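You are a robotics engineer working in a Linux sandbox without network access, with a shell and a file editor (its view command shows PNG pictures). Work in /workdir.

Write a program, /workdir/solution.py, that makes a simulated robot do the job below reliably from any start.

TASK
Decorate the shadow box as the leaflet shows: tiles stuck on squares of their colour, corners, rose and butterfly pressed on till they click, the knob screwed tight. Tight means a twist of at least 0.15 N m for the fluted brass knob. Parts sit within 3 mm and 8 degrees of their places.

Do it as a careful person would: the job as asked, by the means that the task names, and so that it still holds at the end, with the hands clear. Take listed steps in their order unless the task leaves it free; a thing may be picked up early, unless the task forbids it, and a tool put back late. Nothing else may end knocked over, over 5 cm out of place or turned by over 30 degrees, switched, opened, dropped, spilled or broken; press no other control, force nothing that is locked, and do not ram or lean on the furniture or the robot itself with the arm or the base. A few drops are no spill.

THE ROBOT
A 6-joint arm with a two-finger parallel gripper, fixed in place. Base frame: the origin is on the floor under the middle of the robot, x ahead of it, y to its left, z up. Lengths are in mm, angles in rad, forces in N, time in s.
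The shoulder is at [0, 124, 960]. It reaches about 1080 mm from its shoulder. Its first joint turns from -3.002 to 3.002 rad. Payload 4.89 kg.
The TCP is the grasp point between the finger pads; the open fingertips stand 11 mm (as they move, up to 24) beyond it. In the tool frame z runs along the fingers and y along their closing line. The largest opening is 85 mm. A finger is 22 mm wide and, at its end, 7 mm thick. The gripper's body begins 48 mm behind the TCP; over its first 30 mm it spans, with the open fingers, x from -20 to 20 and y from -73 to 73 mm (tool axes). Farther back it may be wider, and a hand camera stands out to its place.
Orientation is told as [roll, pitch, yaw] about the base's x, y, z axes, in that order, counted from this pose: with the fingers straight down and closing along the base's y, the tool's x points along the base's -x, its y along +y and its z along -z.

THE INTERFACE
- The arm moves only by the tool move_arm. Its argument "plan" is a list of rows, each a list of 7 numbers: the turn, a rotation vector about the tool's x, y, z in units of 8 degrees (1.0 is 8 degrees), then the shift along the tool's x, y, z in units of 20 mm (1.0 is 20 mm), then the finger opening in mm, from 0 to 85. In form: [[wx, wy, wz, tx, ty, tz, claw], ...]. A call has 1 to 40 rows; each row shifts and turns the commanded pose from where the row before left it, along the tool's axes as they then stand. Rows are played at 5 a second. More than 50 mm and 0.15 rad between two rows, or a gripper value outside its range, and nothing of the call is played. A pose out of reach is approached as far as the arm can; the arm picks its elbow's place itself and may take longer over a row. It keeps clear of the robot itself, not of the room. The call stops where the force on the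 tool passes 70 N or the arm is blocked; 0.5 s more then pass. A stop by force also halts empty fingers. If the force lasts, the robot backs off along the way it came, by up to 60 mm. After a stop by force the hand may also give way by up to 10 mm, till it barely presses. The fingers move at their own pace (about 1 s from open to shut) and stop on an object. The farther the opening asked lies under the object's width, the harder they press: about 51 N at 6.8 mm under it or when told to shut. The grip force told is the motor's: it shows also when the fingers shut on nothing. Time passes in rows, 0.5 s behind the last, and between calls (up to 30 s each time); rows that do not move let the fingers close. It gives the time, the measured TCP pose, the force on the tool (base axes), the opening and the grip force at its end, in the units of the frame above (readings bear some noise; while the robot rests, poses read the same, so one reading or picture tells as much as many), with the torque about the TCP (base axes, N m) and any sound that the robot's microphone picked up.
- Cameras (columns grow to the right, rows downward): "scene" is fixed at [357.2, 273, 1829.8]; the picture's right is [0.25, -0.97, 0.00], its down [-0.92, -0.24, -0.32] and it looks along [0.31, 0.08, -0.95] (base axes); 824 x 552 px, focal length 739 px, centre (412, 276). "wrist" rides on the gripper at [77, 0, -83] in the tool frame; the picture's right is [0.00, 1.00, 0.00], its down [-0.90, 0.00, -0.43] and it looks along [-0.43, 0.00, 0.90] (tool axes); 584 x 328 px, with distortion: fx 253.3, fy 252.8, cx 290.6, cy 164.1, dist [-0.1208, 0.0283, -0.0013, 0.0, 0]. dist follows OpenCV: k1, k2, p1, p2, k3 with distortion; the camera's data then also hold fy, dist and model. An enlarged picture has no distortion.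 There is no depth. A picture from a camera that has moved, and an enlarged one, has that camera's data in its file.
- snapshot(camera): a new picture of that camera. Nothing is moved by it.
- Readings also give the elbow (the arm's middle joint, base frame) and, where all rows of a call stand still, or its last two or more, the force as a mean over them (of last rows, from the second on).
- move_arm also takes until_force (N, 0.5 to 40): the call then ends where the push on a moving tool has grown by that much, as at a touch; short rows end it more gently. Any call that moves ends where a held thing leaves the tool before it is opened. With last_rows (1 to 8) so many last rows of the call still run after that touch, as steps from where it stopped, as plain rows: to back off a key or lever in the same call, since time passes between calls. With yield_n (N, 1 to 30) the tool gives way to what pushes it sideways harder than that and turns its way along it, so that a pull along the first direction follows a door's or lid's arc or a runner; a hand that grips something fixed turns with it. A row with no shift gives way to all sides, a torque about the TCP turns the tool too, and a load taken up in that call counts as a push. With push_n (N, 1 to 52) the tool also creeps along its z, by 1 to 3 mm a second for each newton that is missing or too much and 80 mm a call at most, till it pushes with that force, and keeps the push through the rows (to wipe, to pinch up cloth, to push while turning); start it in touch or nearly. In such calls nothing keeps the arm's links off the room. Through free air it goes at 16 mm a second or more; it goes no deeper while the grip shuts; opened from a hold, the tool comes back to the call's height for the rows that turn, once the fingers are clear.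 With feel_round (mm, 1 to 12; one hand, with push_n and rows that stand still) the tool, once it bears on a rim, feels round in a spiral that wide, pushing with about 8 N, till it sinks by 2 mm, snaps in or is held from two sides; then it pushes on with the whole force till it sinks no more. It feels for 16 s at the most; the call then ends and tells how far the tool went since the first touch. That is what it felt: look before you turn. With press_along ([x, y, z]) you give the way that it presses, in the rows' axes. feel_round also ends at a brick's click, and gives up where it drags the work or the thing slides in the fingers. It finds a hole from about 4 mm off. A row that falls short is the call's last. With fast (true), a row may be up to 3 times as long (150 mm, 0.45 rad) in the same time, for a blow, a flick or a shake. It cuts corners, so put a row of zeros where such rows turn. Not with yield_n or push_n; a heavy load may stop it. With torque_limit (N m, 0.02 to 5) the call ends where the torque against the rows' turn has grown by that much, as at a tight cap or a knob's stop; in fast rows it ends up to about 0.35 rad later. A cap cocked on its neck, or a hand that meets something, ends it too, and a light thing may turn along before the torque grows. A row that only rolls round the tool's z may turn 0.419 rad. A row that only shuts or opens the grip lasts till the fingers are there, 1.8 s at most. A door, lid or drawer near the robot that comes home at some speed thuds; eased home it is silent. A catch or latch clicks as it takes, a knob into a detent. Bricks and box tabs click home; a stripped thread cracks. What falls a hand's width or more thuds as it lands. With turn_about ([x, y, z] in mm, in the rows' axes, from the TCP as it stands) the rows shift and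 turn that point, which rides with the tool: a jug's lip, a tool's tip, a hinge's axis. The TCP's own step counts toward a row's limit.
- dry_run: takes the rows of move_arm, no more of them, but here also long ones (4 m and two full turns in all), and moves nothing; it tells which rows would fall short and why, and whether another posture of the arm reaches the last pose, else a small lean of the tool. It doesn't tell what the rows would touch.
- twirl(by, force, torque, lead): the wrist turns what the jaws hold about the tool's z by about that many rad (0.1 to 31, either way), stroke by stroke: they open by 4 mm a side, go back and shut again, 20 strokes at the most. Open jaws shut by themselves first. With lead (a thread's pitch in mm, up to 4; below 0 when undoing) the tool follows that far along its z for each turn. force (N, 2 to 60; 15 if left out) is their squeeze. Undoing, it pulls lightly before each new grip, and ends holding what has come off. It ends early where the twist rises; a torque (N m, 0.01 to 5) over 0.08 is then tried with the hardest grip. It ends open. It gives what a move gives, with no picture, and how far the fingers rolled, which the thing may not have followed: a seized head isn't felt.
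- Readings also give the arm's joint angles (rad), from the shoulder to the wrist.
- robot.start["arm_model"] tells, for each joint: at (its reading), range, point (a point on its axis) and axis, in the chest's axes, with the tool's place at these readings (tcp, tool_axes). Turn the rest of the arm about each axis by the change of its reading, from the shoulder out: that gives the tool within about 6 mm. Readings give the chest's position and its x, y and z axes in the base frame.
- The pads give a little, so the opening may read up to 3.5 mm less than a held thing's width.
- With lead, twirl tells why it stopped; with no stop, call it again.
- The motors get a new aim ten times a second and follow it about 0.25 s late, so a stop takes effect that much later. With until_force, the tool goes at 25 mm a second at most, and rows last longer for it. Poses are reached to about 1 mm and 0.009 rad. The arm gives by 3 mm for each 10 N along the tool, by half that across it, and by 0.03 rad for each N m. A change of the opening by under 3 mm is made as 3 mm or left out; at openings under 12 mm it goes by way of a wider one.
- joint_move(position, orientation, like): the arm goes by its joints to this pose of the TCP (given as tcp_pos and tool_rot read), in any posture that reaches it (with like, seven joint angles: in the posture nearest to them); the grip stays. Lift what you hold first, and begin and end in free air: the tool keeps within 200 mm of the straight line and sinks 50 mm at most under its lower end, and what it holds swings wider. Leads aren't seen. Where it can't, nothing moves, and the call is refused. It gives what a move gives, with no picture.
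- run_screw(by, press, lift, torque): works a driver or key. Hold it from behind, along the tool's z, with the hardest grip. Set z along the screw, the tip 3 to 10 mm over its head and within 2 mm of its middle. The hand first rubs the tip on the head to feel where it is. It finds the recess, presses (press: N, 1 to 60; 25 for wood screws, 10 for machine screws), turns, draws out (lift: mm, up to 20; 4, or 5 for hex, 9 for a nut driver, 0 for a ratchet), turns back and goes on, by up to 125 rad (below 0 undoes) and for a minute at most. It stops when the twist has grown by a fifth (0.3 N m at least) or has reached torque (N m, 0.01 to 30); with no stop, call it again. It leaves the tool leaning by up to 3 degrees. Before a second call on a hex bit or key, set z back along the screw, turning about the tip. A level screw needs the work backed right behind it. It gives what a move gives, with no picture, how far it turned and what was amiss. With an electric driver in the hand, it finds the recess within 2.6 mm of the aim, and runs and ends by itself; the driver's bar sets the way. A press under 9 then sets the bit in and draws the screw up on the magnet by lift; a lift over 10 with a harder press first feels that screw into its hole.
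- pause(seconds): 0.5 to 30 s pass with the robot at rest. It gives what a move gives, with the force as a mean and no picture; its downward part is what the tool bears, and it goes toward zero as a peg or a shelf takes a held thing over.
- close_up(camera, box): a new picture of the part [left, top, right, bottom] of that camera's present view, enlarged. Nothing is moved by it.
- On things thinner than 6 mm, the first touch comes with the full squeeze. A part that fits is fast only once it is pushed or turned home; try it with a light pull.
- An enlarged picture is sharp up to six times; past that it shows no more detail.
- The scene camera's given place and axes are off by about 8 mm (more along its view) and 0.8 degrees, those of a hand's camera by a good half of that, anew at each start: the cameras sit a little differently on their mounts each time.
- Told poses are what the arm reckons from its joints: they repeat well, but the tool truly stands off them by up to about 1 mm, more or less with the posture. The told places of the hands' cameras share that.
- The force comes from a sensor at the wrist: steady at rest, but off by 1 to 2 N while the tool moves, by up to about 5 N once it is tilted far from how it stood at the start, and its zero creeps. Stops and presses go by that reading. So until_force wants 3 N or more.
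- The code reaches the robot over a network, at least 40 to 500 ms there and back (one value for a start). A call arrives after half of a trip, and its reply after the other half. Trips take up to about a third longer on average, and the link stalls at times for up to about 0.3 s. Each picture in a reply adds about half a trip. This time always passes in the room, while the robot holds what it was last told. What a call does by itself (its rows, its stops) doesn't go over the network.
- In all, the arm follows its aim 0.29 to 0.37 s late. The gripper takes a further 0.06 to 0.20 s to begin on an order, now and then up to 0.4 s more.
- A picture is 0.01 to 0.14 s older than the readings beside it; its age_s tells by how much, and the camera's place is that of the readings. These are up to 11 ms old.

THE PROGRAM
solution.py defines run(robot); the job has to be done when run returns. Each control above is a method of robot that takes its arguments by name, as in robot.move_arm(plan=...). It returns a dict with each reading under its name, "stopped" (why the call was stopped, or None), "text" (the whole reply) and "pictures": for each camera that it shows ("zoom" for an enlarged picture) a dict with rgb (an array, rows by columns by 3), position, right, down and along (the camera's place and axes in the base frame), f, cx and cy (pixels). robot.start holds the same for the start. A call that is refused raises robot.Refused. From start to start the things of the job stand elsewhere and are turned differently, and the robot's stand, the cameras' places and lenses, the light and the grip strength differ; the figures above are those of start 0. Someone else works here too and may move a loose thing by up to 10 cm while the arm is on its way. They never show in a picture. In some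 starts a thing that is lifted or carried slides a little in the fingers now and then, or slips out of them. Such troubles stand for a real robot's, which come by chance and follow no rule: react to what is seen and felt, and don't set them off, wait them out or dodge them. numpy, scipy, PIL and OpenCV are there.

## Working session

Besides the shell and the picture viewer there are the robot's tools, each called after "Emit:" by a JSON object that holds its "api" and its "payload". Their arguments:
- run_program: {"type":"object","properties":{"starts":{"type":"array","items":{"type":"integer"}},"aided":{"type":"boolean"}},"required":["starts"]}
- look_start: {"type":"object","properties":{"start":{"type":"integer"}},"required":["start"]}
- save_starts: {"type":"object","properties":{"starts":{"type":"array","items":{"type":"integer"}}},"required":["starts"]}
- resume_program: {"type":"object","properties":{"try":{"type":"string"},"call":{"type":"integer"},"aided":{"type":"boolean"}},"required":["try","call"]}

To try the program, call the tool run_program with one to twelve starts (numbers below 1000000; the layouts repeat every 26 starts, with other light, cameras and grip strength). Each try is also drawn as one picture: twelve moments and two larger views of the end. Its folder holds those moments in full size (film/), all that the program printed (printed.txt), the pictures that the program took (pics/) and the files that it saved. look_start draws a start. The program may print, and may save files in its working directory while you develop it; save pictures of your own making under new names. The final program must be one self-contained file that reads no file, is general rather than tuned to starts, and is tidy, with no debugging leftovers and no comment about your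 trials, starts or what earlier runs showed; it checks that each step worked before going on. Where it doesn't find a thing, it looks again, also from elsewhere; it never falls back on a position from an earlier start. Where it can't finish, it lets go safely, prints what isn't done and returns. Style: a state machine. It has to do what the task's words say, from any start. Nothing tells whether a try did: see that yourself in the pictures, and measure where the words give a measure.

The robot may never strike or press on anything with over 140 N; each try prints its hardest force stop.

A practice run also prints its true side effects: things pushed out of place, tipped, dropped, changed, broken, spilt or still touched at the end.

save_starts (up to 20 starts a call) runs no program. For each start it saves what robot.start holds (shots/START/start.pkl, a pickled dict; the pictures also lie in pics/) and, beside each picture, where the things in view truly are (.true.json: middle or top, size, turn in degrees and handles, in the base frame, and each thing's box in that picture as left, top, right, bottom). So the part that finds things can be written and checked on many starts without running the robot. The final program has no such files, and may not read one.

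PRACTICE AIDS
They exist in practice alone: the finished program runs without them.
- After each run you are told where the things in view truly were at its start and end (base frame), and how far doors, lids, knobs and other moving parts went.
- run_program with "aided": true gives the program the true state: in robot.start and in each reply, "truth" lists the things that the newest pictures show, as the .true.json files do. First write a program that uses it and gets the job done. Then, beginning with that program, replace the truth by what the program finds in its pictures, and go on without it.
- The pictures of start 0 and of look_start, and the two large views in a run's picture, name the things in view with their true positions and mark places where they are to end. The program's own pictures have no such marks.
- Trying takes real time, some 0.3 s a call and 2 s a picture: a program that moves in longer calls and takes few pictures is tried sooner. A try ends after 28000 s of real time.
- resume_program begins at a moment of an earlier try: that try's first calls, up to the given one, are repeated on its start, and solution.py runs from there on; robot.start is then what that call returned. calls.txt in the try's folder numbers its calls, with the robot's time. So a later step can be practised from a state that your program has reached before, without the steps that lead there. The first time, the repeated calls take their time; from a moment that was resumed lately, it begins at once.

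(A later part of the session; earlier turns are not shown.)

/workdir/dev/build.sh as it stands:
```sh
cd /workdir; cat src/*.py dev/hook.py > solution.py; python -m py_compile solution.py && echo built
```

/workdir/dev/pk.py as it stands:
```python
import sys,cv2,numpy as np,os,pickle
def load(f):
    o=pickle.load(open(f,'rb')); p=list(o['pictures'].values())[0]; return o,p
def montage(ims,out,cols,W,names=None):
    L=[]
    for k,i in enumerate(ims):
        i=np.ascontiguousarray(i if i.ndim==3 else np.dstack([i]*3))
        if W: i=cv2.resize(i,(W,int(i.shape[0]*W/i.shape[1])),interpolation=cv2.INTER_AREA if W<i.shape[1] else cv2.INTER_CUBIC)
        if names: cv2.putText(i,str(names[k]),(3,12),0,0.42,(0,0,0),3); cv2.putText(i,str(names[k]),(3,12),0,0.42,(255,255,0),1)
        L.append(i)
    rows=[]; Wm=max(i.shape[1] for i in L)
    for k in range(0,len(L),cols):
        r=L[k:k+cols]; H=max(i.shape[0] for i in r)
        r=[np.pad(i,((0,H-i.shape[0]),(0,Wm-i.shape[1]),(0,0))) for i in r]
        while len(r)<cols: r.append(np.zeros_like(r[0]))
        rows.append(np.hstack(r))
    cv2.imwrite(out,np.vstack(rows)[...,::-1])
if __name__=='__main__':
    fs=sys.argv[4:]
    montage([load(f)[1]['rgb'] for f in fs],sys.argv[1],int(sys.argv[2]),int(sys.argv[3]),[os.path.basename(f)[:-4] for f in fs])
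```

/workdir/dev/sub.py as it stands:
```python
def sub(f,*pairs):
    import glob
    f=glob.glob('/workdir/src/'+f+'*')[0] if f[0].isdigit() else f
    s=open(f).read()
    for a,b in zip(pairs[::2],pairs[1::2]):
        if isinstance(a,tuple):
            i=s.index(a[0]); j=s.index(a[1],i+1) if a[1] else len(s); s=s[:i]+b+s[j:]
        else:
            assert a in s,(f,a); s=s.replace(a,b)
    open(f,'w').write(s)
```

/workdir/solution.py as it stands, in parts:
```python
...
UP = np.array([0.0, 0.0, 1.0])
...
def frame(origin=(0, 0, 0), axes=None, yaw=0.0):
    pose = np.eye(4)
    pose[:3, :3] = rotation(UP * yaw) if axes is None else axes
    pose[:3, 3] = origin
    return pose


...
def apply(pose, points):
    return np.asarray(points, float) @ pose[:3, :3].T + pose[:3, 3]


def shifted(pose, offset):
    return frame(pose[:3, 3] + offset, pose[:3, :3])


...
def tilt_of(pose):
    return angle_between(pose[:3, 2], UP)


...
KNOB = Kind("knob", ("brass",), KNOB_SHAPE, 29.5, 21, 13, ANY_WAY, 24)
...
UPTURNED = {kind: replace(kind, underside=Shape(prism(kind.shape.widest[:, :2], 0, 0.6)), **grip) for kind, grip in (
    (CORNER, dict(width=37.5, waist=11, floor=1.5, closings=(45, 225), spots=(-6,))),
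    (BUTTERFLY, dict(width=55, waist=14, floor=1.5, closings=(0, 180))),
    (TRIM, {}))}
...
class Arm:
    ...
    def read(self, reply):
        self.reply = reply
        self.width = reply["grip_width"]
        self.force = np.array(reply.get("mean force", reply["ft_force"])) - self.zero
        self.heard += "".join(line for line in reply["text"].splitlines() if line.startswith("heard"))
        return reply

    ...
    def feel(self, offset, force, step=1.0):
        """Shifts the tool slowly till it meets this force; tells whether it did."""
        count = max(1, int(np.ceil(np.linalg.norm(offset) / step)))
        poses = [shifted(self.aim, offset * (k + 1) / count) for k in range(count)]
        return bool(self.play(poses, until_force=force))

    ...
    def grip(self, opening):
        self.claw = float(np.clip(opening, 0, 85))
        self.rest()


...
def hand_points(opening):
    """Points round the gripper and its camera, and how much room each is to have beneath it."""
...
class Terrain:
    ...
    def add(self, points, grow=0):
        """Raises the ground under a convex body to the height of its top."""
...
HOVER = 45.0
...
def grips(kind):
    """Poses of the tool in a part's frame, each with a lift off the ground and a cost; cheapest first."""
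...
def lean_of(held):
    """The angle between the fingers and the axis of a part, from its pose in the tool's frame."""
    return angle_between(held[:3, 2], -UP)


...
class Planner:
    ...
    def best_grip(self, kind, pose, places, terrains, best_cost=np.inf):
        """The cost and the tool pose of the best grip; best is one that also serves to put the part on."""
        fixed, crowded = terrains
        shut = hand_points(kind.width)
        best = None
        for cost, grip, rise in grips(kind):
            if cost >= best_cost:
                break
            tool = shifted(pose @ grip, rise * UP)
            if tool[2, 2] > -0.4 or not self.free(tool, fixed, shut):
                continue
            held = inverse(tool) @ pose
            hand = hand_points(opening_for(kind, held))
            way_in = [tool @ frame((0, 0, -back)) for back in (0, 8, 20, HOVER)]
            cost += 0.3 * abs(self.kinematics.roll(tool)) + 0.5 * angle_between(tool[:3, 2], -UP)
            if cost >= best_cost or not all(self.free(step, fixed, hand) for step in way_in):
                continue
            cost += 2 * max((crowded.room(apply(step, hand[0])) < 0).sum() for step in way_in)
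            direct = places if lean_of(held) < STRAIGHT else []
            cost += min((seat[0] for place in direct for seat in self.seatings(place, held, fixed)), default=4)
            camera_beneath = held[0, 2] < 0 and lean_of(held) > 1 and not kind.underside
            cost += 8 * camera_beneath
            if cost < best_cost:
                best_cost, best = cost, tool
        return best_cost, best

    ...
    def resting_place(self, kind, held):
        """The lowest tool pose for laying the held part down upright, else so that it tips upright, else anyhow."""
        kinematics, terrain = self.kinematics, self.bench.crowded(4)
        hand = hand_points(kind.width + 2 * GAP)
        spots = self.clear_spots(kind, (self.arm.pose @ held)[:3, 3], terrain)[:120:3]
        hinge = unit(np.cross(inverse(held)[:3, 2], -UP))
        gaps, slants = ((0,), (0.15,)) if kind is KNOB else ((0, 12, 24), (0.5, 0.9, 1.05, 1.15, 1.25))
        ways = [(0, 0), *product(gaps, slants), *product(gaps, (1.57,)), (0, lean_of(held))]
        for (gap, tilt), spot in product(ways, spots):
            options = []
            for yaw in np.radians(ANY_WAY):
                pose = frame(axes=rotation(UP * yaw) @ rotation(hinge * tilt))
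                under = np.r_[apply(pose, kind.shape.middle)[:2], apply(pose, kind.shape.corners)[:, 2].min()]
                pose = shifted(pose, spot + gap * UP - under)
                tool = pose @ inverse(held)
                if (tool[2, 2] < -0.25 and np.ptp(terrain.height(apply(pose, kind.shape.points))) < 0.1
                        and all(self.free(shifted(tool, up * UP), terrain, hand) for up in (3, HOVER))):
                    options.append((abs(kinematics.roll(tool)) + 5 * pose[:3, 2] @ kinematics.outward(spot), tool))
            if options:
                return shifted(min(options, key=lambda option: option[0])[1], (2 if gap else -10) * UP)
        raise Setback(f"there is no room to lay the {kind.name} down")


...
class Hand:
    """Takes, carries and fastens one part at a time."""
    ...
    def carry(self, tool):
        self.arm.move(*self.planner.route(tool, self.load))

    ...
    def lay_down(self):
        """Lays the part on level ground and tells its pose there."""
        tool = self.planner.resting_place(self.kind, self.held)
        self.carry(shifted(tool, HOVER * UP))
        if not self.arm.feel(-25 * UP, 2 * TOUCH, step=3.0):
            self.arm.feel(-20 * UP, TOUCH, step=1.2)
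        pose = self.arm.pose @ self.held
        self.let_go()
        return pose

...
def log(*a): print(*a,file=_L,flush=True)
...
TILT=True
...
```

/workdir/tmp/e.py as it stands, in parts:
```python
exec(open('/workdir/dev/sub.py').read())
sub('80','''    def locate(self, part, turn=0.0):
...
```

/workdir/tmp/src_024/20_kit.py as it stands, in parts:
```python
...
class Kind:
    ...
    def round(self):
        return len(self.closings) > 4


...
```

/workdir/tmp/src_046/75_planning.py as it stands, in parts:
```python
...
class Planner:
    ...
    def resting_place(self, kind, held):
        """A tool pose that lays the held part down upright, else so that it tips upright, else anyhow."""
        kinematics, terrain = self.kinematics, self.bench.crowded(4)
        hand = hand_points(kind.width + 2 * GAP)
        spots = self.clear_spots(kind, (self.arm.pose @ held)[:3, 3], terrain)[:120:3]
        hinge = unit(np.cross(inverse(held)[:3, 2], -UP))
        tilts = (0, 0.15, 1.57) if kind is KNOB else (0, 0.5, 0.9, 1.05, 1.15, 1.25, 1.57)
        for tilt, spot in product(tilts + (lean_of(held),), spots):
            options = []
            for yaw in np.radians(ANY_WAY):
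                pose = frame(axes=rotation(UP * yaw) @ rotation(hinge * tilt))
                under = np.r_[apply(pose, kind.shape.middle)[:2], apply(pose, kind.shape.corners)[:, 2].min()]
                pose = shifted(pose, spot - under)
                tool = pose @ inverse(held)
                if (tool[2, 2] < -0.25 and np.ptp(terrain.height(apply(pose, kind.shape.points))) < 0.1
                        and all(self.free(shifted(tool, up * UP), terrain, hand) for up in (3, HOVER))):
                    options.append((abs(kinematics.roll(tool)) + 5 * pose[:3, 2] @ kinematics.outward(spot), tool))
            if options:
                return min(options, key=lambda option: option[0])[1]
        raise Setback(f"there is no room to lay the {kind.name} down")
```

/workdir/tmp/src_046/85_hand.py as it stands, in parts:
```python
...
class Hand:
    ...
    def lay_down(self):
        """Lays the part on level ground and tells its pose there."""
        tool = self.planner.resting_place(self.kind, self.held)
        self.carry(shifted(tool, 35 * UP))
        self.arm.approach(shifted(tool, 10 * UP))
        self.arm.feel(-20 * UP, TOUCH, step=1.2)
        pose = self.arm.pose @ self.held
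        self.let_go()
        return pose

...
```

View /workdir/tmp/a.png

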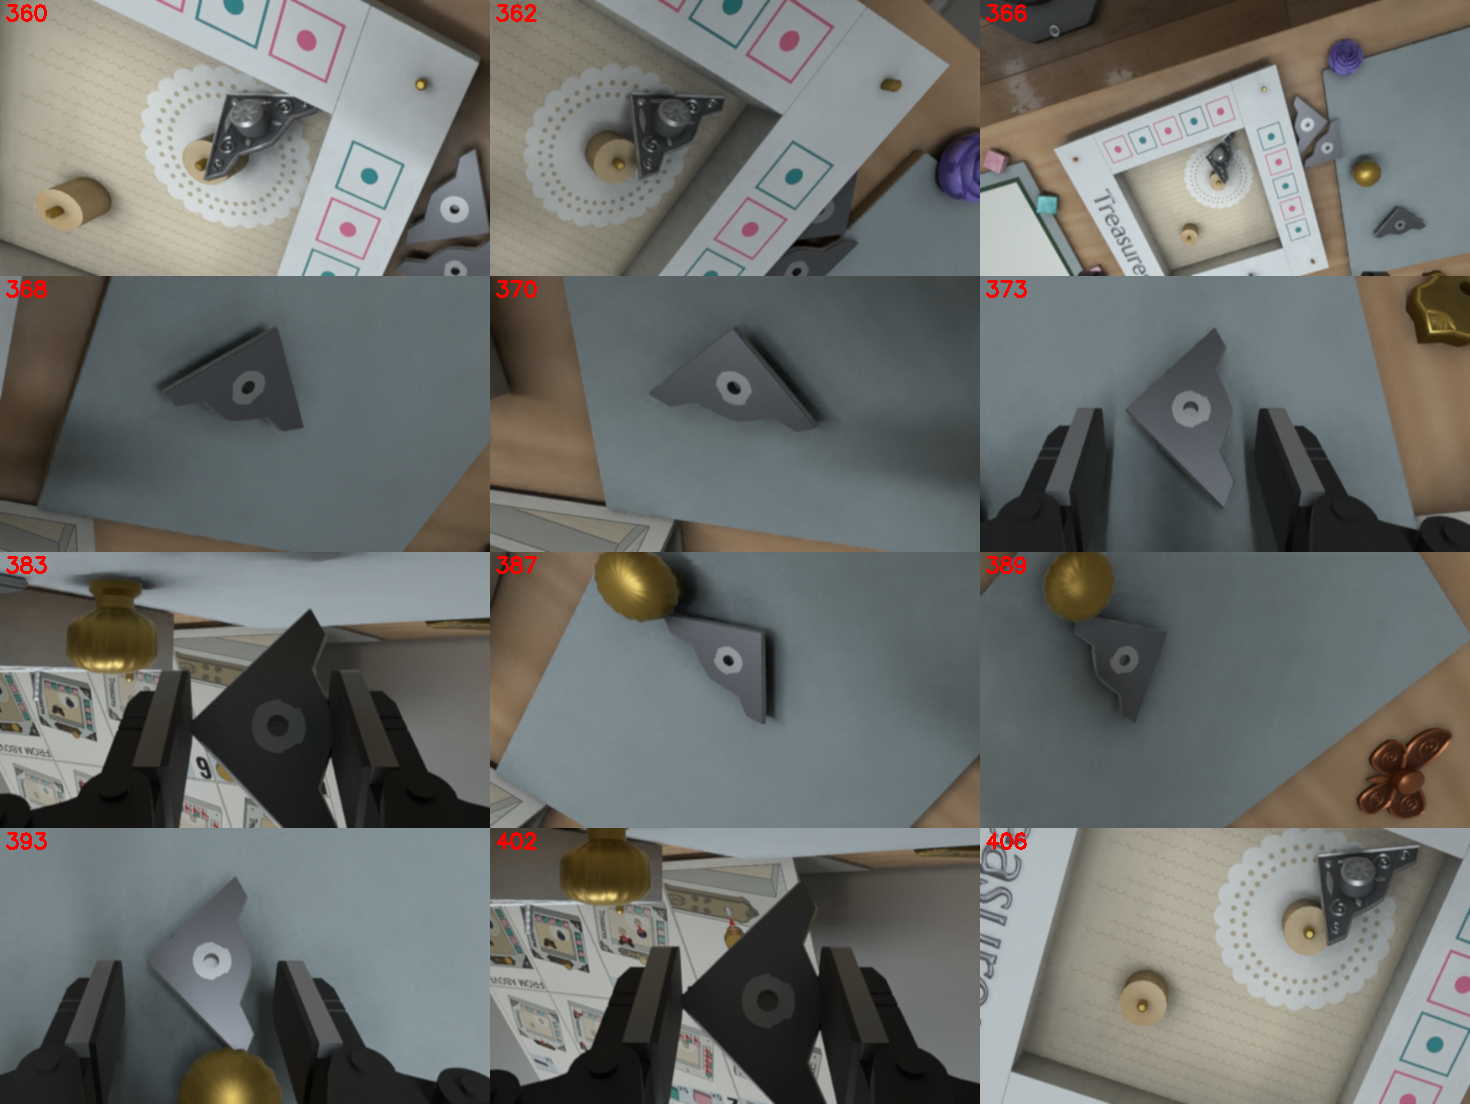

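```bash
cd /workdir; cat dev/t46.py; cat src/30_arm.py
```

```text
exec(open('/workdir/dev/lib.py').read())
import multiprocessing as mp,re
def go(a):
    r,i=a; at=int(re.search(r'locate\[%d\] #(\d+)'%i,open(f'/workdir/runs/{r}/log.txt').read()).group(1))
    d,arm,b,pl=setup(r,at); f=d['fits'][i]; kind=[k for k in KINDS if k.name==f['kind']][0]; vs=views_of(f)
    p,a=upturned_pose(kind,vs,f['pose']); t=f['truth']
    part=min([q for q in b.loose if q.kind is kind],key=lambda q:np.linalg.norm(q.pose[:3,3]-p[:3,3])); part.pose=p
    s=f'{r} {i} {kind.name} a {a:.2f} tilt {np.degrees(tilt_of(p)):.0f} {apply(inverse(b.desk),p[:3,3]).round()} '+(str((apply(p,kind.shape.middle)-t['centre']).round(1)) if t else '')
    g=pl.grasp(part,[])
    if g is None: return s+' no grasp'
    held=inverse(g)@p; b.loose.remove(part); t0=time.time(); tool=pl.resting_place(part.form,held)
    s+=' gap %.0f'%b.ground().room(apply(tool@held,kind.shape.corners)).min()
    return s+' lean %.0f; lay tilt %.0f tool %.0f (%.0fs)'%(np.degrees(lean_of(held)),np.degrees(tilt_of(tool@held)),180-np.degrees(tilt_of(tool)),time.time()-t0)
with mp.Pool(2) as p:
    for o in p.map(go,[('048_start302',i) for i in (12,14,33,36,60,72,119)]+[('048_start300',49)]+[('040_start196',i) for i in (133,134,142)]): print(o)
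# ---------------------------------------------------------------- the arm

TIP = 24.0
ROW_TURN = np.radians(8)
ROW_SHIFT = 20.0
MAX_ROWS = 40
GIVE = np.array([0.12, 0.12, 0.3])  # mm for each newton
MOUNT = frame((76.9, 0, -83), np.array([[0, -0.9028, -0.4301], [1, 0, 0], [0, -0.4301, 0.9028]]))


def tip_length(opening):
    """How far the fingertips stand beyond the TCP."""
    return float(np.interp(opening, [0, 13, 22, 28, 34, 45, 60, 85],
                           [23.8, 24.2, 24.1, 23.8, 23.3, 22.0, 19.1, 10.9]))


class Kinematics:
    """Closed-form posture of the arm, elbow up, from the robot's own arm model."""

    def __init__(self, start):
        model = start["arm_model"]
        points = np.array(model["point"]) + start["chest position"]
        tcp = np.array(model["tcp"]) + start["chest position"]
        side, link, along = (np.array(model["axis"][k]) for k in (1, 5, 6))
        self.base = points[0]
        self.offset = (points[5] - points[0]) @ side
        self.wrist_width = (points[5] - points[4]) @ side
        self.upper, self.fore = (np.linalg.norm(np.cross(points[k + 1] - points[k], side))
                                 for k in (2, 3))
        self.wrist_link = abs((points[6] - points[5]) @ link)
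        self.hand = (tcp - points[5]) @ along
        self.max_roll = model["range"][6][1] - 0.06

    def outward(self, point):
        return unit((np.asarray(point) - self.base) * [1, 1, 0])

    def _wrist(self, tcp, along):
        centre = tcp - self.hand * along
        x, y = centre[:2] - self.base[:2]
        swivel = np.arctan2(y, x) - np.arcsin(min(1.0, self.offset / np.hypot(x, y)))
        side = heading(swivel + np.pi / 2)
        return centre, side, unit(np.cross(along, side))

    def roll(self, pose):
        """The angle of the last joint: 0 with the camera on the robot's side."""
        link = self._wrist(pose[:3, 3], pose[:3, 2])[2]
        return float(np.arctan2(link @ pose[:3, 1], -link @ pose[:3, 0]))

    def pose(self, tcp, along, roll):
        x = rotation(along * roll) @ -self._wrist(tcp, along)[2]
        return frame(tcp, np.column_stack([x, np.cross(along, x), along]))

    def _forearm_end(self, pose):
        centre, side, link = self._wrist(pose[:3, 3], pose[:3, 2])
        knee = centre - self.wrist_link * link
        return centre, knee, side, knee - self.offset * side - self.base

    def slack(self, pose):
        """How much farther the arm could stretch."""
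        return self.upper + self.fore - np.linalg.norm(self._forearm_end(pose)[3])

    def reaches(self, pose, margin=4.0):
        _, _, side, span = self._forearm_end(pose)
        return (self.slack(pose) >= margin and span @ np.cross(side, UP) > 150
                and abs(side @ pose[:3, 2]) < 0.9 and abs(self.roll(pose)) <= self.max_roll)

    def links(self, pose):
        """Points along the wrist and the near half of the forearm."""
        centre, knee, side, span = self._forearm_end(pose)
        end = knee - self.wrist_width * side
        return np.array([centre + 70 * pose[:3, 2], centre, knee + 35 * unit(knee - centre), knee, (knee + end) / 2,
                         end, end - 35 * side, end - 100 * unit(span), end - 200 * unit(span)])

    def between(self, start, end, step, turn=0.14):
        """Poses that lead the fingertips straight from start to end within the joints' ranges."""
        tips = [apply(pose, (0, 0, TIP)) for pose in (start, end)]
        rolls = [self.roll(start), self.roll(end)]

        def at(share):
            along = unit(start[:3, 2] * (1 - share) + end[:3, 2] * share)
            tip = tips[0] * (1 - share) + tips[1] * share
            return self.pose(tip - TIP * along, along, rolls[0] * (1 - share) + rolls[1] * share)

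        count = 1
        while True:
            poses = [at(share) for share in np.linspace(0, 1, count + 1)]
            steps = np.reshape([difference(b, a) for a, b in zip(poses, poses[1:])], (-1, 2, 3))
            excess = (np.linalg.norm(steps, axis=2) / (step, turn)).max()
            if excess <= 1 or count > 200:
                return poses[1:]
            count = int(np.ceil(count * excess))


class Arm:
    """Moves the tool to poses in the base frame and keeps the latest readings."""

    def __init__(self, robot):
        self.robot = robot
        self.kinematics = Kinematics(robot.start)
        self.bias = np.zeros(3)
        self.bias_samples = 0
        self.zero = np.zeros(3)
        self.heard = ""
        self.read(robot.start)
        self.aim = self.pose
        self.claw = min(85.0, self.width)

    def read(self, reply):
        self.reply = reply
        self.width = reply["grip_width"]
        self.force = np.array(reply.get("mean force", reply["ft_force"])) - self.zero
        self.heard += "".join(line for line in reply["text"].splitlines() if line.startswith("heard"))
        return reply

    @property
    def pose(self):
        axes = Rotation.from_euler("xyz", self.reply["tool_rot"]).as_matrix() @ np.diag([-1, 1, -1])
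        return frame(self.bias + self.reply["tcp_pos"], axes)

    def agree_with(self, pose):
        """Brings the TCP readings into line with the pose that the hand camera's data give."""
        self.bias_samples = min(self.bias_samples + 1, 12)
        change = (pose[:3, 3] - self.pose[:3, 3]) / self.bias_samples
        self.bias = self.bias + change
        self.aim = shifted(self.aim, change)

    def play(self, poses, **options):
        """Plays one row for each pose; tells why the arm stopped early, if it did."""
        for first in range(0, len(poses), MAX_ROWS):
            chain = [self.aim] + poses[first:first + MAX_ROWS]
            steps = [inverse(a) @ b for a, b in zip(chain, chain[1:])]
            rows = [np.r_[rotation_vector(s[:3, :3]) / ROW_TURN, s[:3, 3] / ROW_SHIFT, self.claw]
                    for s in steps]
            stopped = self.read(self.robot.move_arm(plan=np.round(rows, 6).tolist(), **options))["stopped"]
            self.aim = chain[-1]
            if stopped or "push_n" in options:
                self.aim = shifted(self.pose, -GIVE * self.force * ("push_n" in options))
                return stopped
        return None

    def move(self, *waypoints, step=42.0, **options):
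        """Goes through free air and comes to rest at the last waypoint."""
        poses = []
        for start, end in zip((self.aim,) + waypoints, waypoints):
            poses += self.kinematics.between(start, end, step)
        stopped = self.play(poses + [poses[-1]] * 2, **options)
        error = difference(self.pose, self.aim)
        if stopped or np.linalg.norm(error[:3]) > 8 or np.linalg.norm(error[3:]) > 0.06:
            self.aim = self.pose
            raise Setback(f"the arm did not get there ({stopped or 'it fell short'})")
        self.aim = nudged(self.aim, error * 0.5)

    def approach(self, pose):
        """Goes slowly to a pose close to things, and stops if it meets one."""
        self.move(pose, step=5.0, until_force=12)

    def settle(self, pose, tolerance=0.25):
        """Goes to a pose nearby and trims away what the joints' friction leaves over."""
        for _ in range(5):
            self.approach(pose)
            if np.linalg.norm((apply(self.pose, (0, 0, TIP)) - apply(pose, (0, 0, TIP)))[:2]) < tolerance:
                break

    def feel(self, offset, force, step=1.0):
        """Shifts the tool slowly till it meets this force; tells whether it did."""
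        count = max(1, int(np.ceil(np.linalg.norm(offset) / step)))
        poses = [shifted(self.aim, offset * (k + 1) / count) for k in range(count)]
        return bool(self.play(poses, until_force=force))

    def tare(self):
        """Takes the force that is read now, in free air, for none."""
        self.zero = self.zero + self.force
        self.force = np.zeros(3)

    def bear(self, push):
        """Leans straight down on something fixed with this force, unless a sound comes first."""
        heard, lowest = self.heard, self.pose[2, 3] - 6.5
        for _ in range(9):
            excess = self.force - push * UP
            if self.pose[2, 3] < lowest - 4 * (self.heard != heard):
                raise Setback("nothing bears the hand")
            if abs(excess[2]) < 1 + 0.08 * push or self.heard != heard:
                break
            pose = shifted(self.aim, np.clip(GIVE * excess, (-1, -1, -5), (1, 1, 8)))
            self.play(self.kinematics.between(self.aim, pose, 2.0) + [pose] * 2)

    def ease_off(self):
        """Lifts off what the fingers press on, at first so slowly that they do not rub."""
        top = GIVE[2] * max(self.force[2], 0) + 12
        self.play([shifted(self.aim, rise * UP) for rise in np.r_[np.arange(0.25, 2, 0.25), np.linspace(2, top, 6)]])

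    def rest(self, rows=2, **options):
        return self.play([self.aim] * rows, **options)

    def grip(self, opening):
        self.claw = float(np.clip(opening, 0, 85))
        self.rest()
```

```bash
cd /workdir; cat src/65_poses.py src/70_terrain.py
```

```text
def sliding(pose, shift, turn):
    """The freedom to slide in a pose's own xy plane and to turn about its z."""
    x, y, z = pose[:3, :3].T
    return np.array([np.r_[x * shift, 0, 0, 0], np.r_[y * shift, 0, 0, 0], np.r_[0, 0, 0, z * turn]])


def search(picture, kind, ground, half, cell, count, on_box=False):
    """Likely poses, with their scores, of parts that lie level about a point on the ground."""
    face, colours = kind.face
    ring = face.widest
    plane = frame(ground + ring[0, 2] * UP)
    yaws = np.arange(0, 2 * np.pi / kind.symmetry, 4 / kind.shape.radius)
    found = []
    for colour in ("pewter on white", "pewter")[:2 - on_box] if kind is CORNER else colours[:1]:
        plan = picture.plan_view(colour_score(picture, colour), plane, half, cell)
        found += match(plan, plane, cell, [ring[:, :2]], 5, yaws, count, apart=1.3 * kind.shape.radius)
    return [(score, shifted(pose, -ring[0, 2] * UP)) for score, pose in found]


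def crossing(eyes, points):
    """The point nearest to all the lines from each eye through its point."""
    across = [np.eye(3) - np.outer(ray, ray) for ray in unit(np.array(points) - eyes)]
    return np.linalg.solve(sum(across), sum(a @ eye for a, eye in zip(across, eyes)))


def hollowness(views, pose):
    """How much duller it is at a pose's origin than just round it, as at a hole."""
    def vividness(picture, radius):
        red, _, blue = sample(picture.rgb, picture.project(apply(pose, raised(circle(radius), 0)))[None])[0].T
        return max(np.median(abs(red - blue)), 1)

    return np.mean([1 - vividness(view.picture, 1.6) / vividness(view.picture, 5.4) for view in views])


def relief(views, shape, pose):
    """How much the brightness varies within a flat part's outline: a face is embossed, an underside plain."""
    rim = along_edges(shape.widest, np.roll(shape.widest, 1, axis=0), 1.0)[0]
    rings = apply(pose, np.array([rim * (share, share, 1) for share in (0.55, 0.65, 0.75, 0.85)]))
    lights = [sample(blur(colour_score(view.picture, "light"), 1.5), view.picture.project(rings)) for view in views]
    return max(np.median(abs(np.diff(light, axis=0))) for light in lights)


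def upturned_pose(kind, views, pose):
    """The pose, and the agreement, of a flat part whose underside shows where its face seemed to be."""
    level = frame(apply(pose, kind.shape.widest[0, 2] * UP), yaw=yaw_of(pose))
    return max((fit(UPTURNED[kind].underside, views, level @ frame(axes=rotation(np.pi * heading(axis))), ANYHOW)
                for axis in np.arange(3) * np.pi / 4), key=lambda found: found[1])


def keyhole_forward(views, pose):
    """The trim's outline is the same from both ends: this turns its x toward the keyhole."""
    return max((pose, pose @ frame(yaw=np.pi)),
               key=lambda way: hollowness(views, way @ frame((KEYHOLE, 0, TRIM_SHAPE.height))))


def resting_pose(kind, views, guess, bench):
    """How a part lies, from two views of it: level on the ground if that fits, else propped up or fallen."""
    face = kind.face[0]
    spot = (0, 0, face.widest[0, 2])
    hits = []
    for view in views:
        found = search(view.picture, kind, guess[:3, 3], kind.shape.radius + 35, kind.shape.radius / 30, 3,
                       bench.over_box(guess[:3, 3]))
        hits.append(max(found, key=lambda hit: hit[0] - np.linalg.norm(hit[1][:3, 3] - guess[:3, 3]) / 80))
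    middle = crossing([view.picture.pose[:3, 3] for view in views], [apply(pose, spot) for _, pose in hits])
    axes = max(hits, key=lambda hit: hit[0])[1][:3, :3]
    pose = frame(middle - spot, axes)
    pose, agreement = fit(face, views, pose, ANYHOW[[0, 1, 2, 5]])
    beneath = bench.ground().height(apply(pose, np.vstack([kind.shape.widest * share for share in (0.2, 0.7, 1.15)])))
    borne = abs(beneath - pose[2, 3]) < 2.5
    options = [(agreement + (0.25 if borne.all() else 0.08 if borne.any() else -0.15), pose, agreement)]
    if options[0][0] > 1:
        return pose, agreement
    tilts = [tilt * axes @ heading(way) for tilt in (0.3, 0.6) for way in np.arange(4) * np.pi / 2]
    if kind in (KNOB, ROSE):
        tilts += [tilt * heading(way) for tilt in (1.57, 2.2, 2.9) for way in np.arange(8) * np.pi / 4]
    looks = [(face, views)]
    if kind.tile:
        looks.append((kind.shape, [View(view.picture, kind.colours[:1]) for view in views]))
    for shape, views in looks:
        for tilt in tilts:
            pose = frame(middle, rotation(tilt) @ axes) @ frame(np.negative(spot if shape is face else shape.middle))
            pose, agreement = fit(shape, views, pose, ANYHOW)
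            lowest = apply(pose, kind.shape.corners)[:, 2].min()
            sunk, afloat = ramp(beneath.min() - lowest, 2, 7), ramp(lowest - beneath.max(), 2, 7)
            hole = ramp(hollowness(views, pose), 0.2, 0.5) - 0.5 if tilt_of(pose) > 2.5 else 0
            options.append((agreement - 0.3 * sunk - 0.1 * afloat + 0.4 * hole, pose, agreement))
        if max(option[0] for option in options) > 0.85:
            break
    return max(options, key=lambda option: option[0])[1:]


# ---------------------------------------------------------------- keeping clear

TABLE = np.array([[-190, -500], [335, 580]])  # in the frame of the boards; walls may stand just past the far corner
LEAFLET = np.linspace(np.linspace((142, -208, 0), (142, 208, 0), 20),
                      np.linspace((272, -208, 266), (272, 208, 266), 20), 50)
HEAP_HEIGHT = 70.0
USUAL_TABLE_HEIGHT = 730.0
NOTHING = np.zeros((0, 3))


def ball(radius):
    directions = grid(*[(-1, 0, 1)] * 3)
    return radius * unit(directions[directions.any(1)])


@lru_cache(maxsize=64)
def hand_points(opening):
    """Points round the gripper and its camera, and how much room each is to have beneath it."""
    tip, inner = tip_length(opening), opening / 2
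    tips = grid(np.linspace(-11, 11, 7), [inner, inner + 4, inner + 8], [tip])
    finger = np.vstack([grid([-12, 0, 12], [inner, inner + 14], [tip - 15]),
                        grid([-16, 0, 16], [inner + 10, inner + 28], [tip - 36])])
    body = np.vstack([grid([-22, 22], [0, 30, 55 + opening / 4], [-45]),
                      grid([-22, 0, 22], [50, 72], [-78]), grid([-40, 40], [0, 30], [-80]),
                      ball(28) + (82, 0, -93), ball(28) + (-52, 0, -120)])
    points = np.vstack([tips, finger, body])
    room = np.repeat([0.5, 2.0, 5.0], [len(tips), len(finger), len(body)])
    return np.vstack([points, points * [1, -1, 1]]), np.r_[room, room]


class Terrain:
    """A map, in 1 mm cells, of how high things stand on the table."""

    ORIGIN = np.array([-420, -720])

    def __init__(self, desk):
        self.to_desk = inverse(desk)
        self.cells = np.full((900, 1440), desk[2, 3], np.float32)

    def index(self, points):
        return np.int32(np.round(apply(self.to_desk, points)[..., :2] - self.ORIGIN))

    def add(self, points, grow=0):
        """Raises the ground under a convex body to the height of its top."""
        polygon = cv2.convexHull(self.index(points))[:, 0]
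        low, high = np.maximum(polygon.min(0) - grow - 1, 0), np.maximum(polygon.max(0) + grow + 2, 0)
        window = self.cells[low[0]:high[0], low[1]:high[1]]
        if window.size:
            mask = np.zeros(window.shape, np.uint8)
            polygon = [np.int32(polygon - low)[:, ::-1]]
            cv2.fillPoly(mask, polygon, 1)
            cv2.polylines(mask, polygon, True, 1, max(2 * grow, 1))
            window[mask > 0] = np.maximum(window[mask > 0], points[:, 2].max())

    def add_shape(self, shape, pose, grow):
        for solid in shape.solids:
            self.add(apply(pose, solid.reshape(-1, 3)), grow)

    def height(self, points):
        index = np.clip(self.index(points), 0, np.array(self.cells.shape) - 1)
        return self.cells[index[..., 0], index[..., 1]]

    def room(self, points):
        return points[..., 2] - self.height(points)

    def overlap(self, shape, pose):
        """How deep, on average, a body would stand in the ground."""
        return np.clip(-self.room(apply(pose, shape.points[::4])) - 2.5, 0, 10).mean()

    def level_round(self, points):
        """How far round each point the ground is level."""
        steps = cv2.morphologyEx(self.cells, cv2.MORPH_GRADIENT, np.ones((3, 3)))
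        return ndimage.distance_transform_edt(steps < 0.1)[tuple(self.index(points).T)]


class Bench:
    """What is known of the table and the things on it."""

    def __init__(self, desk, box):
        self.desk = desk
        self.box = box
        self.places = []
        self.loose = []
        self.heaps = []

    def ground(self, grow=0):
        """What a part may lie on."""
        terrain = Terrain(self.desk)
        for side in (-1, 1):
            board = raised(rectangle(*BOARD_HALF) + (0, side * BOARD_APART), BOARD_HEIGHT)
            terrain.add(apply(self.desk, board), max(grow - 1, 0))
        terrain.add(apply(self.box, raised(rectangle(BOX_HALF), -BOX_DEPTH)))
        terrain.add_shape(BOX_TOP, self.box, grow)
        return terrain

    def fixed(self, grow=1):
        """All that the hand must not touch."""
        terrain = self.ground(grow)
        for place in self.places:
            if place.done:
                terrain.add_shape(place.kind.shape, self.box @ place.seat, grow)
            elif place.entry:
                terrain.add(apply(self.box @ place.seat, raised(circle(POST_RADIUS), 0)), grow)
                if place.kind is KNOB:
                    terrain.add(apply(self.box @ place.seat, raised(circle(3), place.entry)), grow)
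                else:
                    terrain.add_shape(PIN, self.box @ place.seat @ frame(place.pin), grow)
        for ledge in LEAFLET[1:]:
            terrain.add(apply(self.desk, np.vstack([ledge, ledge + (150, 0, 0)])), 10)
        for wall in (grid([TABLE[1, 0], 480], [-720, 720], [900]), grid([-420, 480], [TABLE[1, 1], 720], [900])):
            terrain.add(apply(self.desk, wall))
        for heap in self.heaps:
            terrain.add(heap)
        return terrain

    def crowded(self, grow, without=None):
        """The same with the loose parts."""
        terrain = self.fixed(grow)
        for part in self.loose:
            if part is not without:
                terrain.add_shape(part.kind.shape, part.pose, grow + 2)
        return terrain

    def over_box(self, point, margin=0.0):
        return abs(apply(inverse(self.box), point)[:2]).max() < BOX_HALF + margin

    def on_table(self, point, margin=0.0):
        local = apply(inverse(self.desk), point)[..., :2]
        return np.all((local > TABLE[0] + margin) & (local < TABLE[1] - margin), axis=-1)
```

```bash
cd /workdir; cat > dev/flip.py <<'E'

CAP=110; TILT=False
_lg=Hand.let_go
def _tell(tag,p):
    SPY.close_up(camera='wrist',box=[0,0,584,328]); t=min([t for t in SPY.truth if 'centre' in t],key=lambda t:np.linalg.norm(p-t['centre']),default=None)
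    log('   ',tag,t and (t['name'],t['tilt'],t['foot_top_z'],(t['centre']-p).round(1)))
def _l(s,*a):
    if s.held is not None and s.kind.underside:
        p=s.arm.pose@s.held; m=apply(p,s.kind.shape.middle)
        _tell('RELEASE planned %.0f tool %.0f %s'%(np.degrees(tilt_of(p)),180-np.degrees(tilt_of(s.arm.pose)),s.arm.pose[:3,2]),m)
        s.arm.grip(s.arm.width+9); _tell('opened',m)
    return _lg(s,*a)
Hand.let_go=_l
E
sh dev/build.sh; cat dev/flip.py >> solution.py
cat > dev/t47.py <<'E'
exec(open('/workdir/dev/lib.py').read())
for K in UPTURNED.values():
    pose=frame((0,0,K.shape.height),np.diag([1,-1,-1])); pts,want=hand_points(K.width+9)
    seen=set()
    for c,g,rise in grips(K):
        tool=shifted(pose@g,rise*UP); r=apply(tool,pts)[:,2]-want; t=round(180-np.degrees(tilt_of(tool))); cam=tool[2,0]>0
        if (t,cam) not in seen and rise>2 and t>30: seen.add((t,cam)); print(K.name,t,'cam up' if cam else 'cam down',r.min().round(1),pts[r.argmin()].round())
E
python dev/t47.py
```

```text
built
corner 70 cam up -17.1 [ -80.    0. -120.]
corner 70 cam down -54.5 [110.   0. -93.]
corner 65 cam up -4.2 [ -72.    0. -100.]
corner 65 cam down -42.8 [102.   0. -73.]
corner 60 cam up 4.0 [-11.  23.  22.]
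corner 60 cam down -31.7 [102.   0. -73.]
corner 55 cam up 4.1 [-11.  23.  22.]
corner 55 cam down -20.4 [102.   0. -73.]
corner 50 cam up 4.2 [-11.  23.  22.]
corner 50 cam down -8.9 [102.   0. -73.]
corner 45 cam up 4.2 [-11.  23.  22.]
corner 45 cam down 2.6 [102.   0. -73.]
corner 40 cam up 4.3 [-11.  23.  22.]
corner 40 cam down 4.3 [11. 23. 22.]
corner 35 cam up 4.4 [-11.  23.  22.]
corner 35 cam down 4.4 [11. 23. 22.]
butterfly 70 cam up -18.0 [ -80.    0. -120.]
butterfly 70 cam down -55.5 [110.   0. -93.]
butterfly 65 cam up -5.4 [ -72.    0. -100.]
butterfly 65 cam down -44.0 [102.   0. -73.]
butterfly 60 cam up 4.5 [-11.  32.  18.]
butterfly 60 cam down -33.1 [102.   0. -73.]
butterfly 55 cam up 4.7 [-11.  32.  18.]
butterfly 55 cam down -22.0 [102.   0. -73.]
butterfly 50 cam up 4.9 [-11.  32.  18.]
butterfly 50 cam down -10.7 [102.   0. -73.]
butterfly 45 cam up 5.0 [-11.  32.  18.]
butterfly 45 cam down 0.6 [102.   0. -73.]
butterfly 40 cam up 5.1 [-11.  32.  18.]
butterfly 40 cam down 5.1 [11. 32. 18.]
butterfly 35 cam up 5.3 [-11.  32.  18.]
butterfly 35 cam down 5.3 [11. 32. 18.]
keyhole trim 70 cam up -17.0 [ -80.    0. -120.]
keyhole trim 70 cam down -54.4 [110.   0. -93.]
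keyhole trim 65 cam up -4.1 [ -72.    0. -100.]
keyhole trim 65 cam down -42.7 [102.   0. -73.]
keyhole trim 60 cam up 3.7 [-11.  20.  23.]
keyhole trim 60 cam down -31.5 [102.   0. -73.]
keyhole trim 55 cam up 3.7 [-11.  20.  23.]
keyhole trim 55 cam down -20.1 [102.   0. -73.]
keyhole trim 50 cam up 3.8 [-11.  20.  23.]
keyhole trim 50 cam down -8.6 [102.   0. -73.]
keyhole trim 45 cam up 3.9 [-11.  20.  23.]
keyhole trim 45 cam down 3.0 [102.   0. -73.]
keyhole trim 40 cam up 3.9 [-11.  20.  23.]
keyhole trim 40 cam down 3.9 [11. 20. 23.]
keyhole trim 35 cam up 4.0 [-11.  20.  23.]
keyhole trim 35 cam down 4.0 [11. 20. 23.]
```

Emit:
{"api": "resume_program", "payload": {"try": "048_start302", "call": 310, "aided": true}}

```text
start 302: the program ran to its end; ended at 813 s after 65 calls; force stops 0; side effects: none; picture: runs/052_start302/film.png
truly, at the start (base frame, mm): gessoed shadow box middle [562.0, 362.0, 758.0], turned -86.0 degrees; teal pearl tile middle [507.0, 173.0, 742.0], turned 57.0 degrees; pink pearl tile middle [624.0, 185.0, 734.0], turned 102.0 degrees; teal pearl tile middle [684.0, 74.0, 743.0], turned -40.0 degrees; pink pearl tile middle [706.0, -25.0, 743.0], turned 87.0 degrees; teal pearl tile middle [737.0, 26.0, 740.0], turned 100.0 degrees; pink pearl tile middle [490.0, 54.0, 743.0], turned -95.0 degrees; teal pearl tile middle [443.0, 56.0, 740.0], turned -152.0 degrees; pink pearl tile middle [441.0, 139.0, 739.0], turned 54.0 degrees; teal pearl tile middle [637.0, -39.0, 739.0], turned 150.0 degrees; pink pearl tile middle [564.0, -46.0, 734.0], turned 61.0 degrees; filigree corner middle [428.0, 739.0, 737.0], turned 87.0 degrees; filigree corner middle [469.0, 664.0, 744.0], turned -141.0 degrees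; filigree corner middle [623.0, 782.0, 736.0], turned 59.0 degrees; filigree corner middle [643.0, 557.0, 744.0], turned -97.0 degrees; brass keyhole trim middle [799.0, 672.0, 734.0], turned 43.0 degrees
truly, at the end (base frame, mm): gessoed shadow box middle [562.0, 362.0, 758.0], turned -86.0 degrees; teal pearl tile middle [507.0, 173.0, 742.0], turned 57.0 degrees; pink pearl tile middle [624.0, 185.0, 734.0], turned 102.0 degrees; teal pearl tile middle [684.0, 74.0, 743.0], turned -40.0 degrees; pink pearl tile middle [706.0, -25.0, 743.0], turned 87.0 degrees; teal pearl tile middle [737.0, 26.0, 740.0], turned 100.0 degrees; pink pearl tile middle [490.0, 54.0, 743.0], turned -95.0 degrees; teal pearl tile middle [443.0, 56.0, 740.0], turned -152.0 degrees; pink pearl tile middle [441.0, 139.0, 739.0], turned 54.0 degrees; teal pearl tile middle [637.0, -39.0, 739.0], turned 150.0 degrees; pink pearl tile middle [564.0, -46.0, 734.0], turned 61.0 degrees; filigree corner middle [505.0, 409.0, 757.0], turned 29.0 degrees; filigree corner middle [575.0, 599.0, 744.0], turned 39.0 degrees; filigree corner middle [519.0, 519.0, 736.0], turned -108.0 degrees; filigree corner middle [498.0, 496.0, 736.0], turned -53.0 degrees; brass keyhole trim middle [799.0, 672.0, 734.0], turned 43.0 degrees
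LOCATE: no corner lies where one seemed to
crash
SCORE ['corn 68.6/-33/180', 'corn 160.5/-25/46', 'corn 218.6/65/46', 'corn 151.0/-68/180', 'keyh 333.7/-129/0']
```

```bash
cd /workdir; grep -E "RELEASE|opened|grasp" runs/052_start302/log.txt; python - <<'E'
import cv2,glob,numpy as np
fs=sorted(glob.glob('/workdir/runs/052_start302/pics/*.png'))
print([f[-12:-9] for f in fs])
ims=[]
for f in [fs[i] for i in (7,8,12,13)]:
    im=cv2.imread(f); im=cv2.resize(im,(640,360)); cv2.putText(im,f.split('/')[-1][:3],(5,20),0,0.7,(0,0,255),2); ims.append(im)
cv2.imwrite('/workdir/tmp/a.png',np.vstack([np.hstack(ims[i:i+2]) for i in range(0,4,2)]))
E
```

```text
   grasp open 24.0 lean 130 tooltilt 50 roll 2.2 slack 205
    RELEASE planned 72 tool 58 [ 0.74 -0.42 -0.53] ('filigree corner', 72, [752.0, 817.0], array([ 2.6,  4.4, -0.2]))
    opened ('filigree corner', 180, [738.0, 750.0], array([ 16.6, -25.6, -40.2]))
   grasp open 24.0 lean 130 tooltilt 50 roll 2.2 slack 259
    RELEASE planned 72 tool 58 [ 0.73 -0.43 -0.53] ('filigree corner', 72, [752.0, 817.0], array([3. , 3.6, 0.7]))
    opened ('filigree corner', 177, [737.0, 752.0], array([ 15. , -31.4, -40.3]))
   grasp open 24.0 lean 140 tooltilt 43 roll 2.3 slack 264
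['358', '360', '362', '366', '368', '370', '373', '383', '385', '389', '391', '395', '404', '406', '410', '412', '416', '423', '424', '425', '426']
```

View /workdir/tmp/a.png

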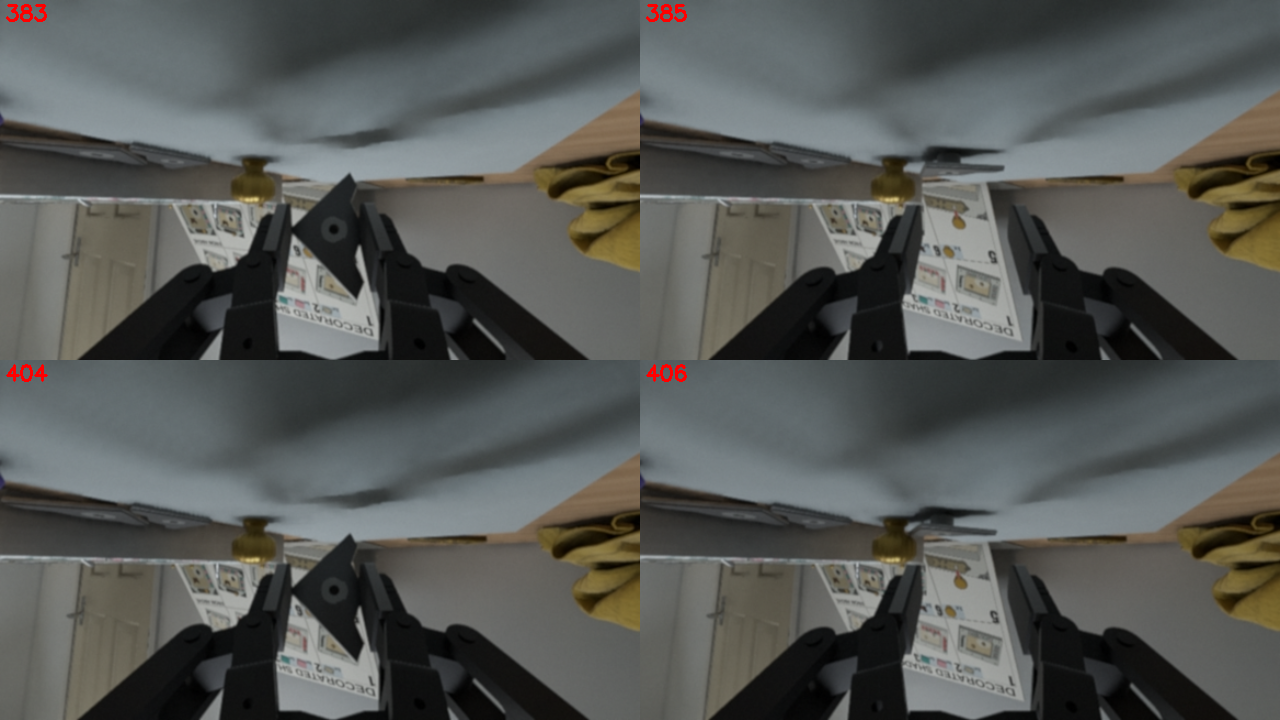

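```bash
cd /workdir; python - <<'E'
exec(open('dev/sub.py').read())
sub('75','''        gaps, slants = ((0,), (0.15,)) if kind is KNOB else ((0, 12, 24), (0.5, 0.9, 1.05, 1.15, 1.25))
        ways = [(0, 0), *product(gaps, slants), *product(gaps, (1.57,)), (0, lean_of(held))]
        for (gap, tilt), spot in product(ways, spots):
''','''        tilts = (0, 0.15, 1.57) if kind is KNOB else (0, 0.5, 0.9, 1.05, 1.15, 1.25, 1.57)
        gaps = (0, 15, 30, 45) if kind.underside else (0,)
        for tilt, gap, spot in product(tilts + (lean_of(held),), gaps, spots):
''')
E
sh dev/build.sh; python dev/t46.py; cat dev/flip.py >> solution.py
```

```text
built
048_start302 12 corner a 0.74 tilt 179 [-53. 172.  12.] [-1.2 -0.6 -0.3] no grasp
048_start302 14 corner a 0.88 tilt 179 [ 24. 224.  20.] [-1.1 -0.5  0. ] gap 47 lean 140; lay tilt 66 tool 74 (2s)
048_start302 33 corner a 0.96 tilt 177 [ 64. 246.  19.] [ 0.4 -1.2 -0.2] gap 47 lean 130; lay tilt 60 tool 70 (1s)
048_start302 36 corner a 0.97 tilt 178 [ 87. 283.  20.] [-0.5 -0.7 -0.2] gap 47 lean 130; lay tilt 60 tool 70 (1s)
048_start302 60 corner a 0.65 tilt 176 [-90. 156.  12.] [-1.1 -0.6  0.6] no grasp
048_start302 72 keyhole trim a 0.71 tilt 177 [124.  18.   8.] [-1.1  0.1  0.8] no grasp
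048_start302 119 butterfly a 0.83 tilt 179 [-94. 195.  20.]  gap 32 lean 150; lay tilt 90 tool 60 (3s)
048_start300 49 keyhole trim a 0.93 tilt 180 [ 25. -11.  14.] [0.7 0.  0.3] no grasp
040_start196 133 keyhole trim a 0.99 tilt 179 [ 19. 196.  16.] [ 1.2  0.4 -0.2] gap -10 lean 150; lay tilt 90 tool 60 (1s)
040_start196 134 keyhole trim a 1.00 tilt 179 [ 19. 197.  16.] [1.7 0.6 0.1] gap -10 lean 150; lay tilt 90 tool 60 (1s)
040_start196 142 keyhole trim a 0.99 tilt 179 [-13. 187.  16.] [ 1.   0.4 -0.3] gap 32 lean 135; lay tilt 60 tool 75 (1s)
```

Emit:
{"api": "resume_program", "payload": {"try": "048_start302", "call": 310, "aided": true}}

```text
start 302: the program ran to its end; ended at 792 s after 53 calls; force stops 0; side effects: none; picture: runs/053_start302/film.png
truly, at the start (base frame, mm): gessoed shadow box middle [562.0, 362.0, 758.0], turned -86.0 degrees; teal pearl tile middle [507.0, 173.0, 742.0], turned 57.0 degrees; pink pearl tile middle [624.0, 185.0, 734.0], turned 102.0 degrees; teal pearl tile middle [684.0, 74.0, 743.0], turned -40.0 degrees; pink pearl tile middle [706.0, -25.0, 743.0], turned 87.0 degrees; teal pearl tile middle [737.0, 26.0, 740.0], turned 100.0 degrees; pink pearl tile middle [490.0, 54.0, 743.0], turned -95.0 degrees; teal pearl tile middle [443.0, 56.0, 740.0], turned -152.0 degrees; pink pearl tile middle [441.0, 139.0, 739.0], turned 54.0 degrees; teal pearl tile middle [637.0, -39.0, 739.0], turned 150.0 degrees; pink pearl tile middle [564.0, -46.0, 734.0], turned 61.0 degrees; filigree corner middle [428.0, 739.0, 737.0], turned 87.0 degrees; filigree corner middle [469.0, 664.0, 744.0], turned -141.0 degrees; filigree corner middle [623.0, 782.0, 736.0], turned 59.0 degrees; filigree corner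 middle [643.0, 557.0, 744.0], turned -97.0 degrees; brass keyhole trim middle [799.0, 672.0, 734.0], turned 43.0 degrees
truly, at the end (base frame, mm): gessoed shadow box middle [562.0, 362.0, 758.0], turned -86.0 degrees; teal pearl tile middle [507.0, 173.0, 742.0], turned 57.0 degrees; pink pearl tile middle [624.0, 185.0, 734.0], turned 102.0 degrees; teal pearl tile middle [684.0, 74.0, 743.0], turned -40.0 degrees; pink pearl tile middle [706.0, -25.0, 743.0], turned 87.0 degrees; teal pearl tile middle [737.0, 26.0, 740.0], turned 100.0 degrees; pink pearl tile middle [490.0, 54.0, 743.0], turned -95.0 degrees; teal pearl tile middle [443.0, 56.0, 740.0], turned -152.0 degrees; pink pearl tile middle [441.0, 139.0, 739.0], turned 54.0 degrees; teal pearl tile middle [637.0, -39.0, 739.0], turned 150.0 degrees; pink pearl tile middle [564.0, -46.0, 734.0], turned 61.0 degrees; filigree corner middle [505.0, 409.0, 757.0], turned 29.0 degrees; filigree corner middle [585.0, 714.0, 744.0], turned 61.0 degrees; filigree corner middle [526.0, 516.0, 736.0], turned -90.0 degrees; filigree corner middle [499.0, 496.0, 736.0], turned -51.0 degrees; brass keyhole trim middle [799.0, 672.0, 734.0], turned 43.0 degrees
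LOCATE: no corner lies where one seemed to
crash
SCORE ['corn 69.2/-35/180', 'corn 160.5/-25/46', 'corn 218.6/65/46', 'corn 143.6/-86/180', 'keyh 333.7/-129/0']
```

```bash
cd /workdir; grep -E "RELEASE|opened|grasp|!!" runs/053_start302/log.txt
```

```text
  !! locate Setback('no corner lies where one seemed to') w 85.1
   grasp open 24.0 lean 130 tooltilt 50 roll 2.2 slack 205
    RELEASE planned 60 tool 70 [-0.67  0.66 -0.35] ('filigree corner', 61, [785.0, 848.0], array([-3.1, -2.8,  0.9]))
    opened ('filigree corner', 180, [738.0, 750.0], array([  7.9,  63.2, -72.1]))
   grasp open 24.0 lean 130 tooltilt 50 roll -2.8 slack 185
    RELEASE planned 60 tool 70 [ 0.94 -0.   -0.34] ('filigree corner', 60, [786.0, 848.0], array([ 1.1, -3.8,  0.2]))
    opened ('filigree corner', 180, [738.0, 750.0], array([ 44.1,  36.2, -72.8]))
```

```bash
cd /workdir; python - <<'E'
exec(open('dev/sub.py').read())
sub('75','''        gaps = (0, 15, 30, 45) if kind.underside else (0,)
        for tilt, gap, spot in product(tilts + (lean_of(held),), gaps, spots):
''','''        for tilt, spot in product(tilts + (lean_of(held),), spots):
''',
"spot + gap * UP - under","spot - under",
"return shifted(min(options, key=lambda option: option[0])[1], (2 if gap else -10) * UP)","return min(options, key=lambda option: option[0])[1]",
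'"""The lowest tool pose for laying the held part down upright, else','"""A tool pose that lays the held part down upright, else',
" and not kind.underside","")
sub('85',"self.carry(shifted(tool, HOVER * UP))\n        if not self.arm.feel(-25","self.carry(shifted(tool, 35 * UP))\n        if not self.arm.feel(-25")
E
sh dev/build.sh; python dev/t46.py; cat dev/flip.py >> solution.py
```

```text
built
048_start302 12 corner a 0.74 tilt 179 [-53. 172.  12.] [-1.2 -0.6 -0.3] no grasp
048_start302 14 corner a 0.88 tilt 179 [ 24. 224.  20.] [-1.1 -0.5  0. ] gap 0 lean 145; lay tilt 90 tool 55 (1s)
048_start302 33 corner a 0.96 tilt 177 [ 64. 246.  19.] [ 0.4 -1.2 -0.2] gap 0 lean 150; lay tilt 90 tool 60 (1s)
048_start302 36 corner a 0.97 tilt 178 [ 87. 283.  20.] [-0.5 -0.7 -0.2] gap 0 lean 145; lay tilt 90 tool 55 (1s)
048_start302 60 corner a 0.65 tilt 176 [-90. 156.  12.] [-1.1 -0.6  0.6] no grasp
048_start302 72 keyhole trim a 0.71 tilt 177 [124.  18.   8.] [-1.1  0.1  0.8] no grasp
048_start302 119 butterfly a 0.83 tilt 179 [-94. 195.  20.]  gap 0 lean 150; lay tilt 90 tool 60 (0s)
048_start300 49 keyhole trim a 0.93 tilt 180 [ 25. -11.  14.] [0.7 0.  0.3] no grasp
040_start196 133 keyhole trim a 0.99 tilt 179 [ 19. 196.  16.] [ 1.2  0.4 -0.2] gap 0 lean 150; lay tilt 90 tool 60 (0s)
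040_start196 134 keyhole trim a 1.00 tilt 179 [ 19. 197.  16.] [1.7 0.6 0.1] gap 0 lean 150; lay tilt 90 tool 60 (0s)
040_start196 142 keyhole trim a 0.99 tilt 179 [-13. 187.  16.] [ 1.   0.4 -0.3] gap 0 lean 150; lay tilt 90 tool 60 (0s)
```

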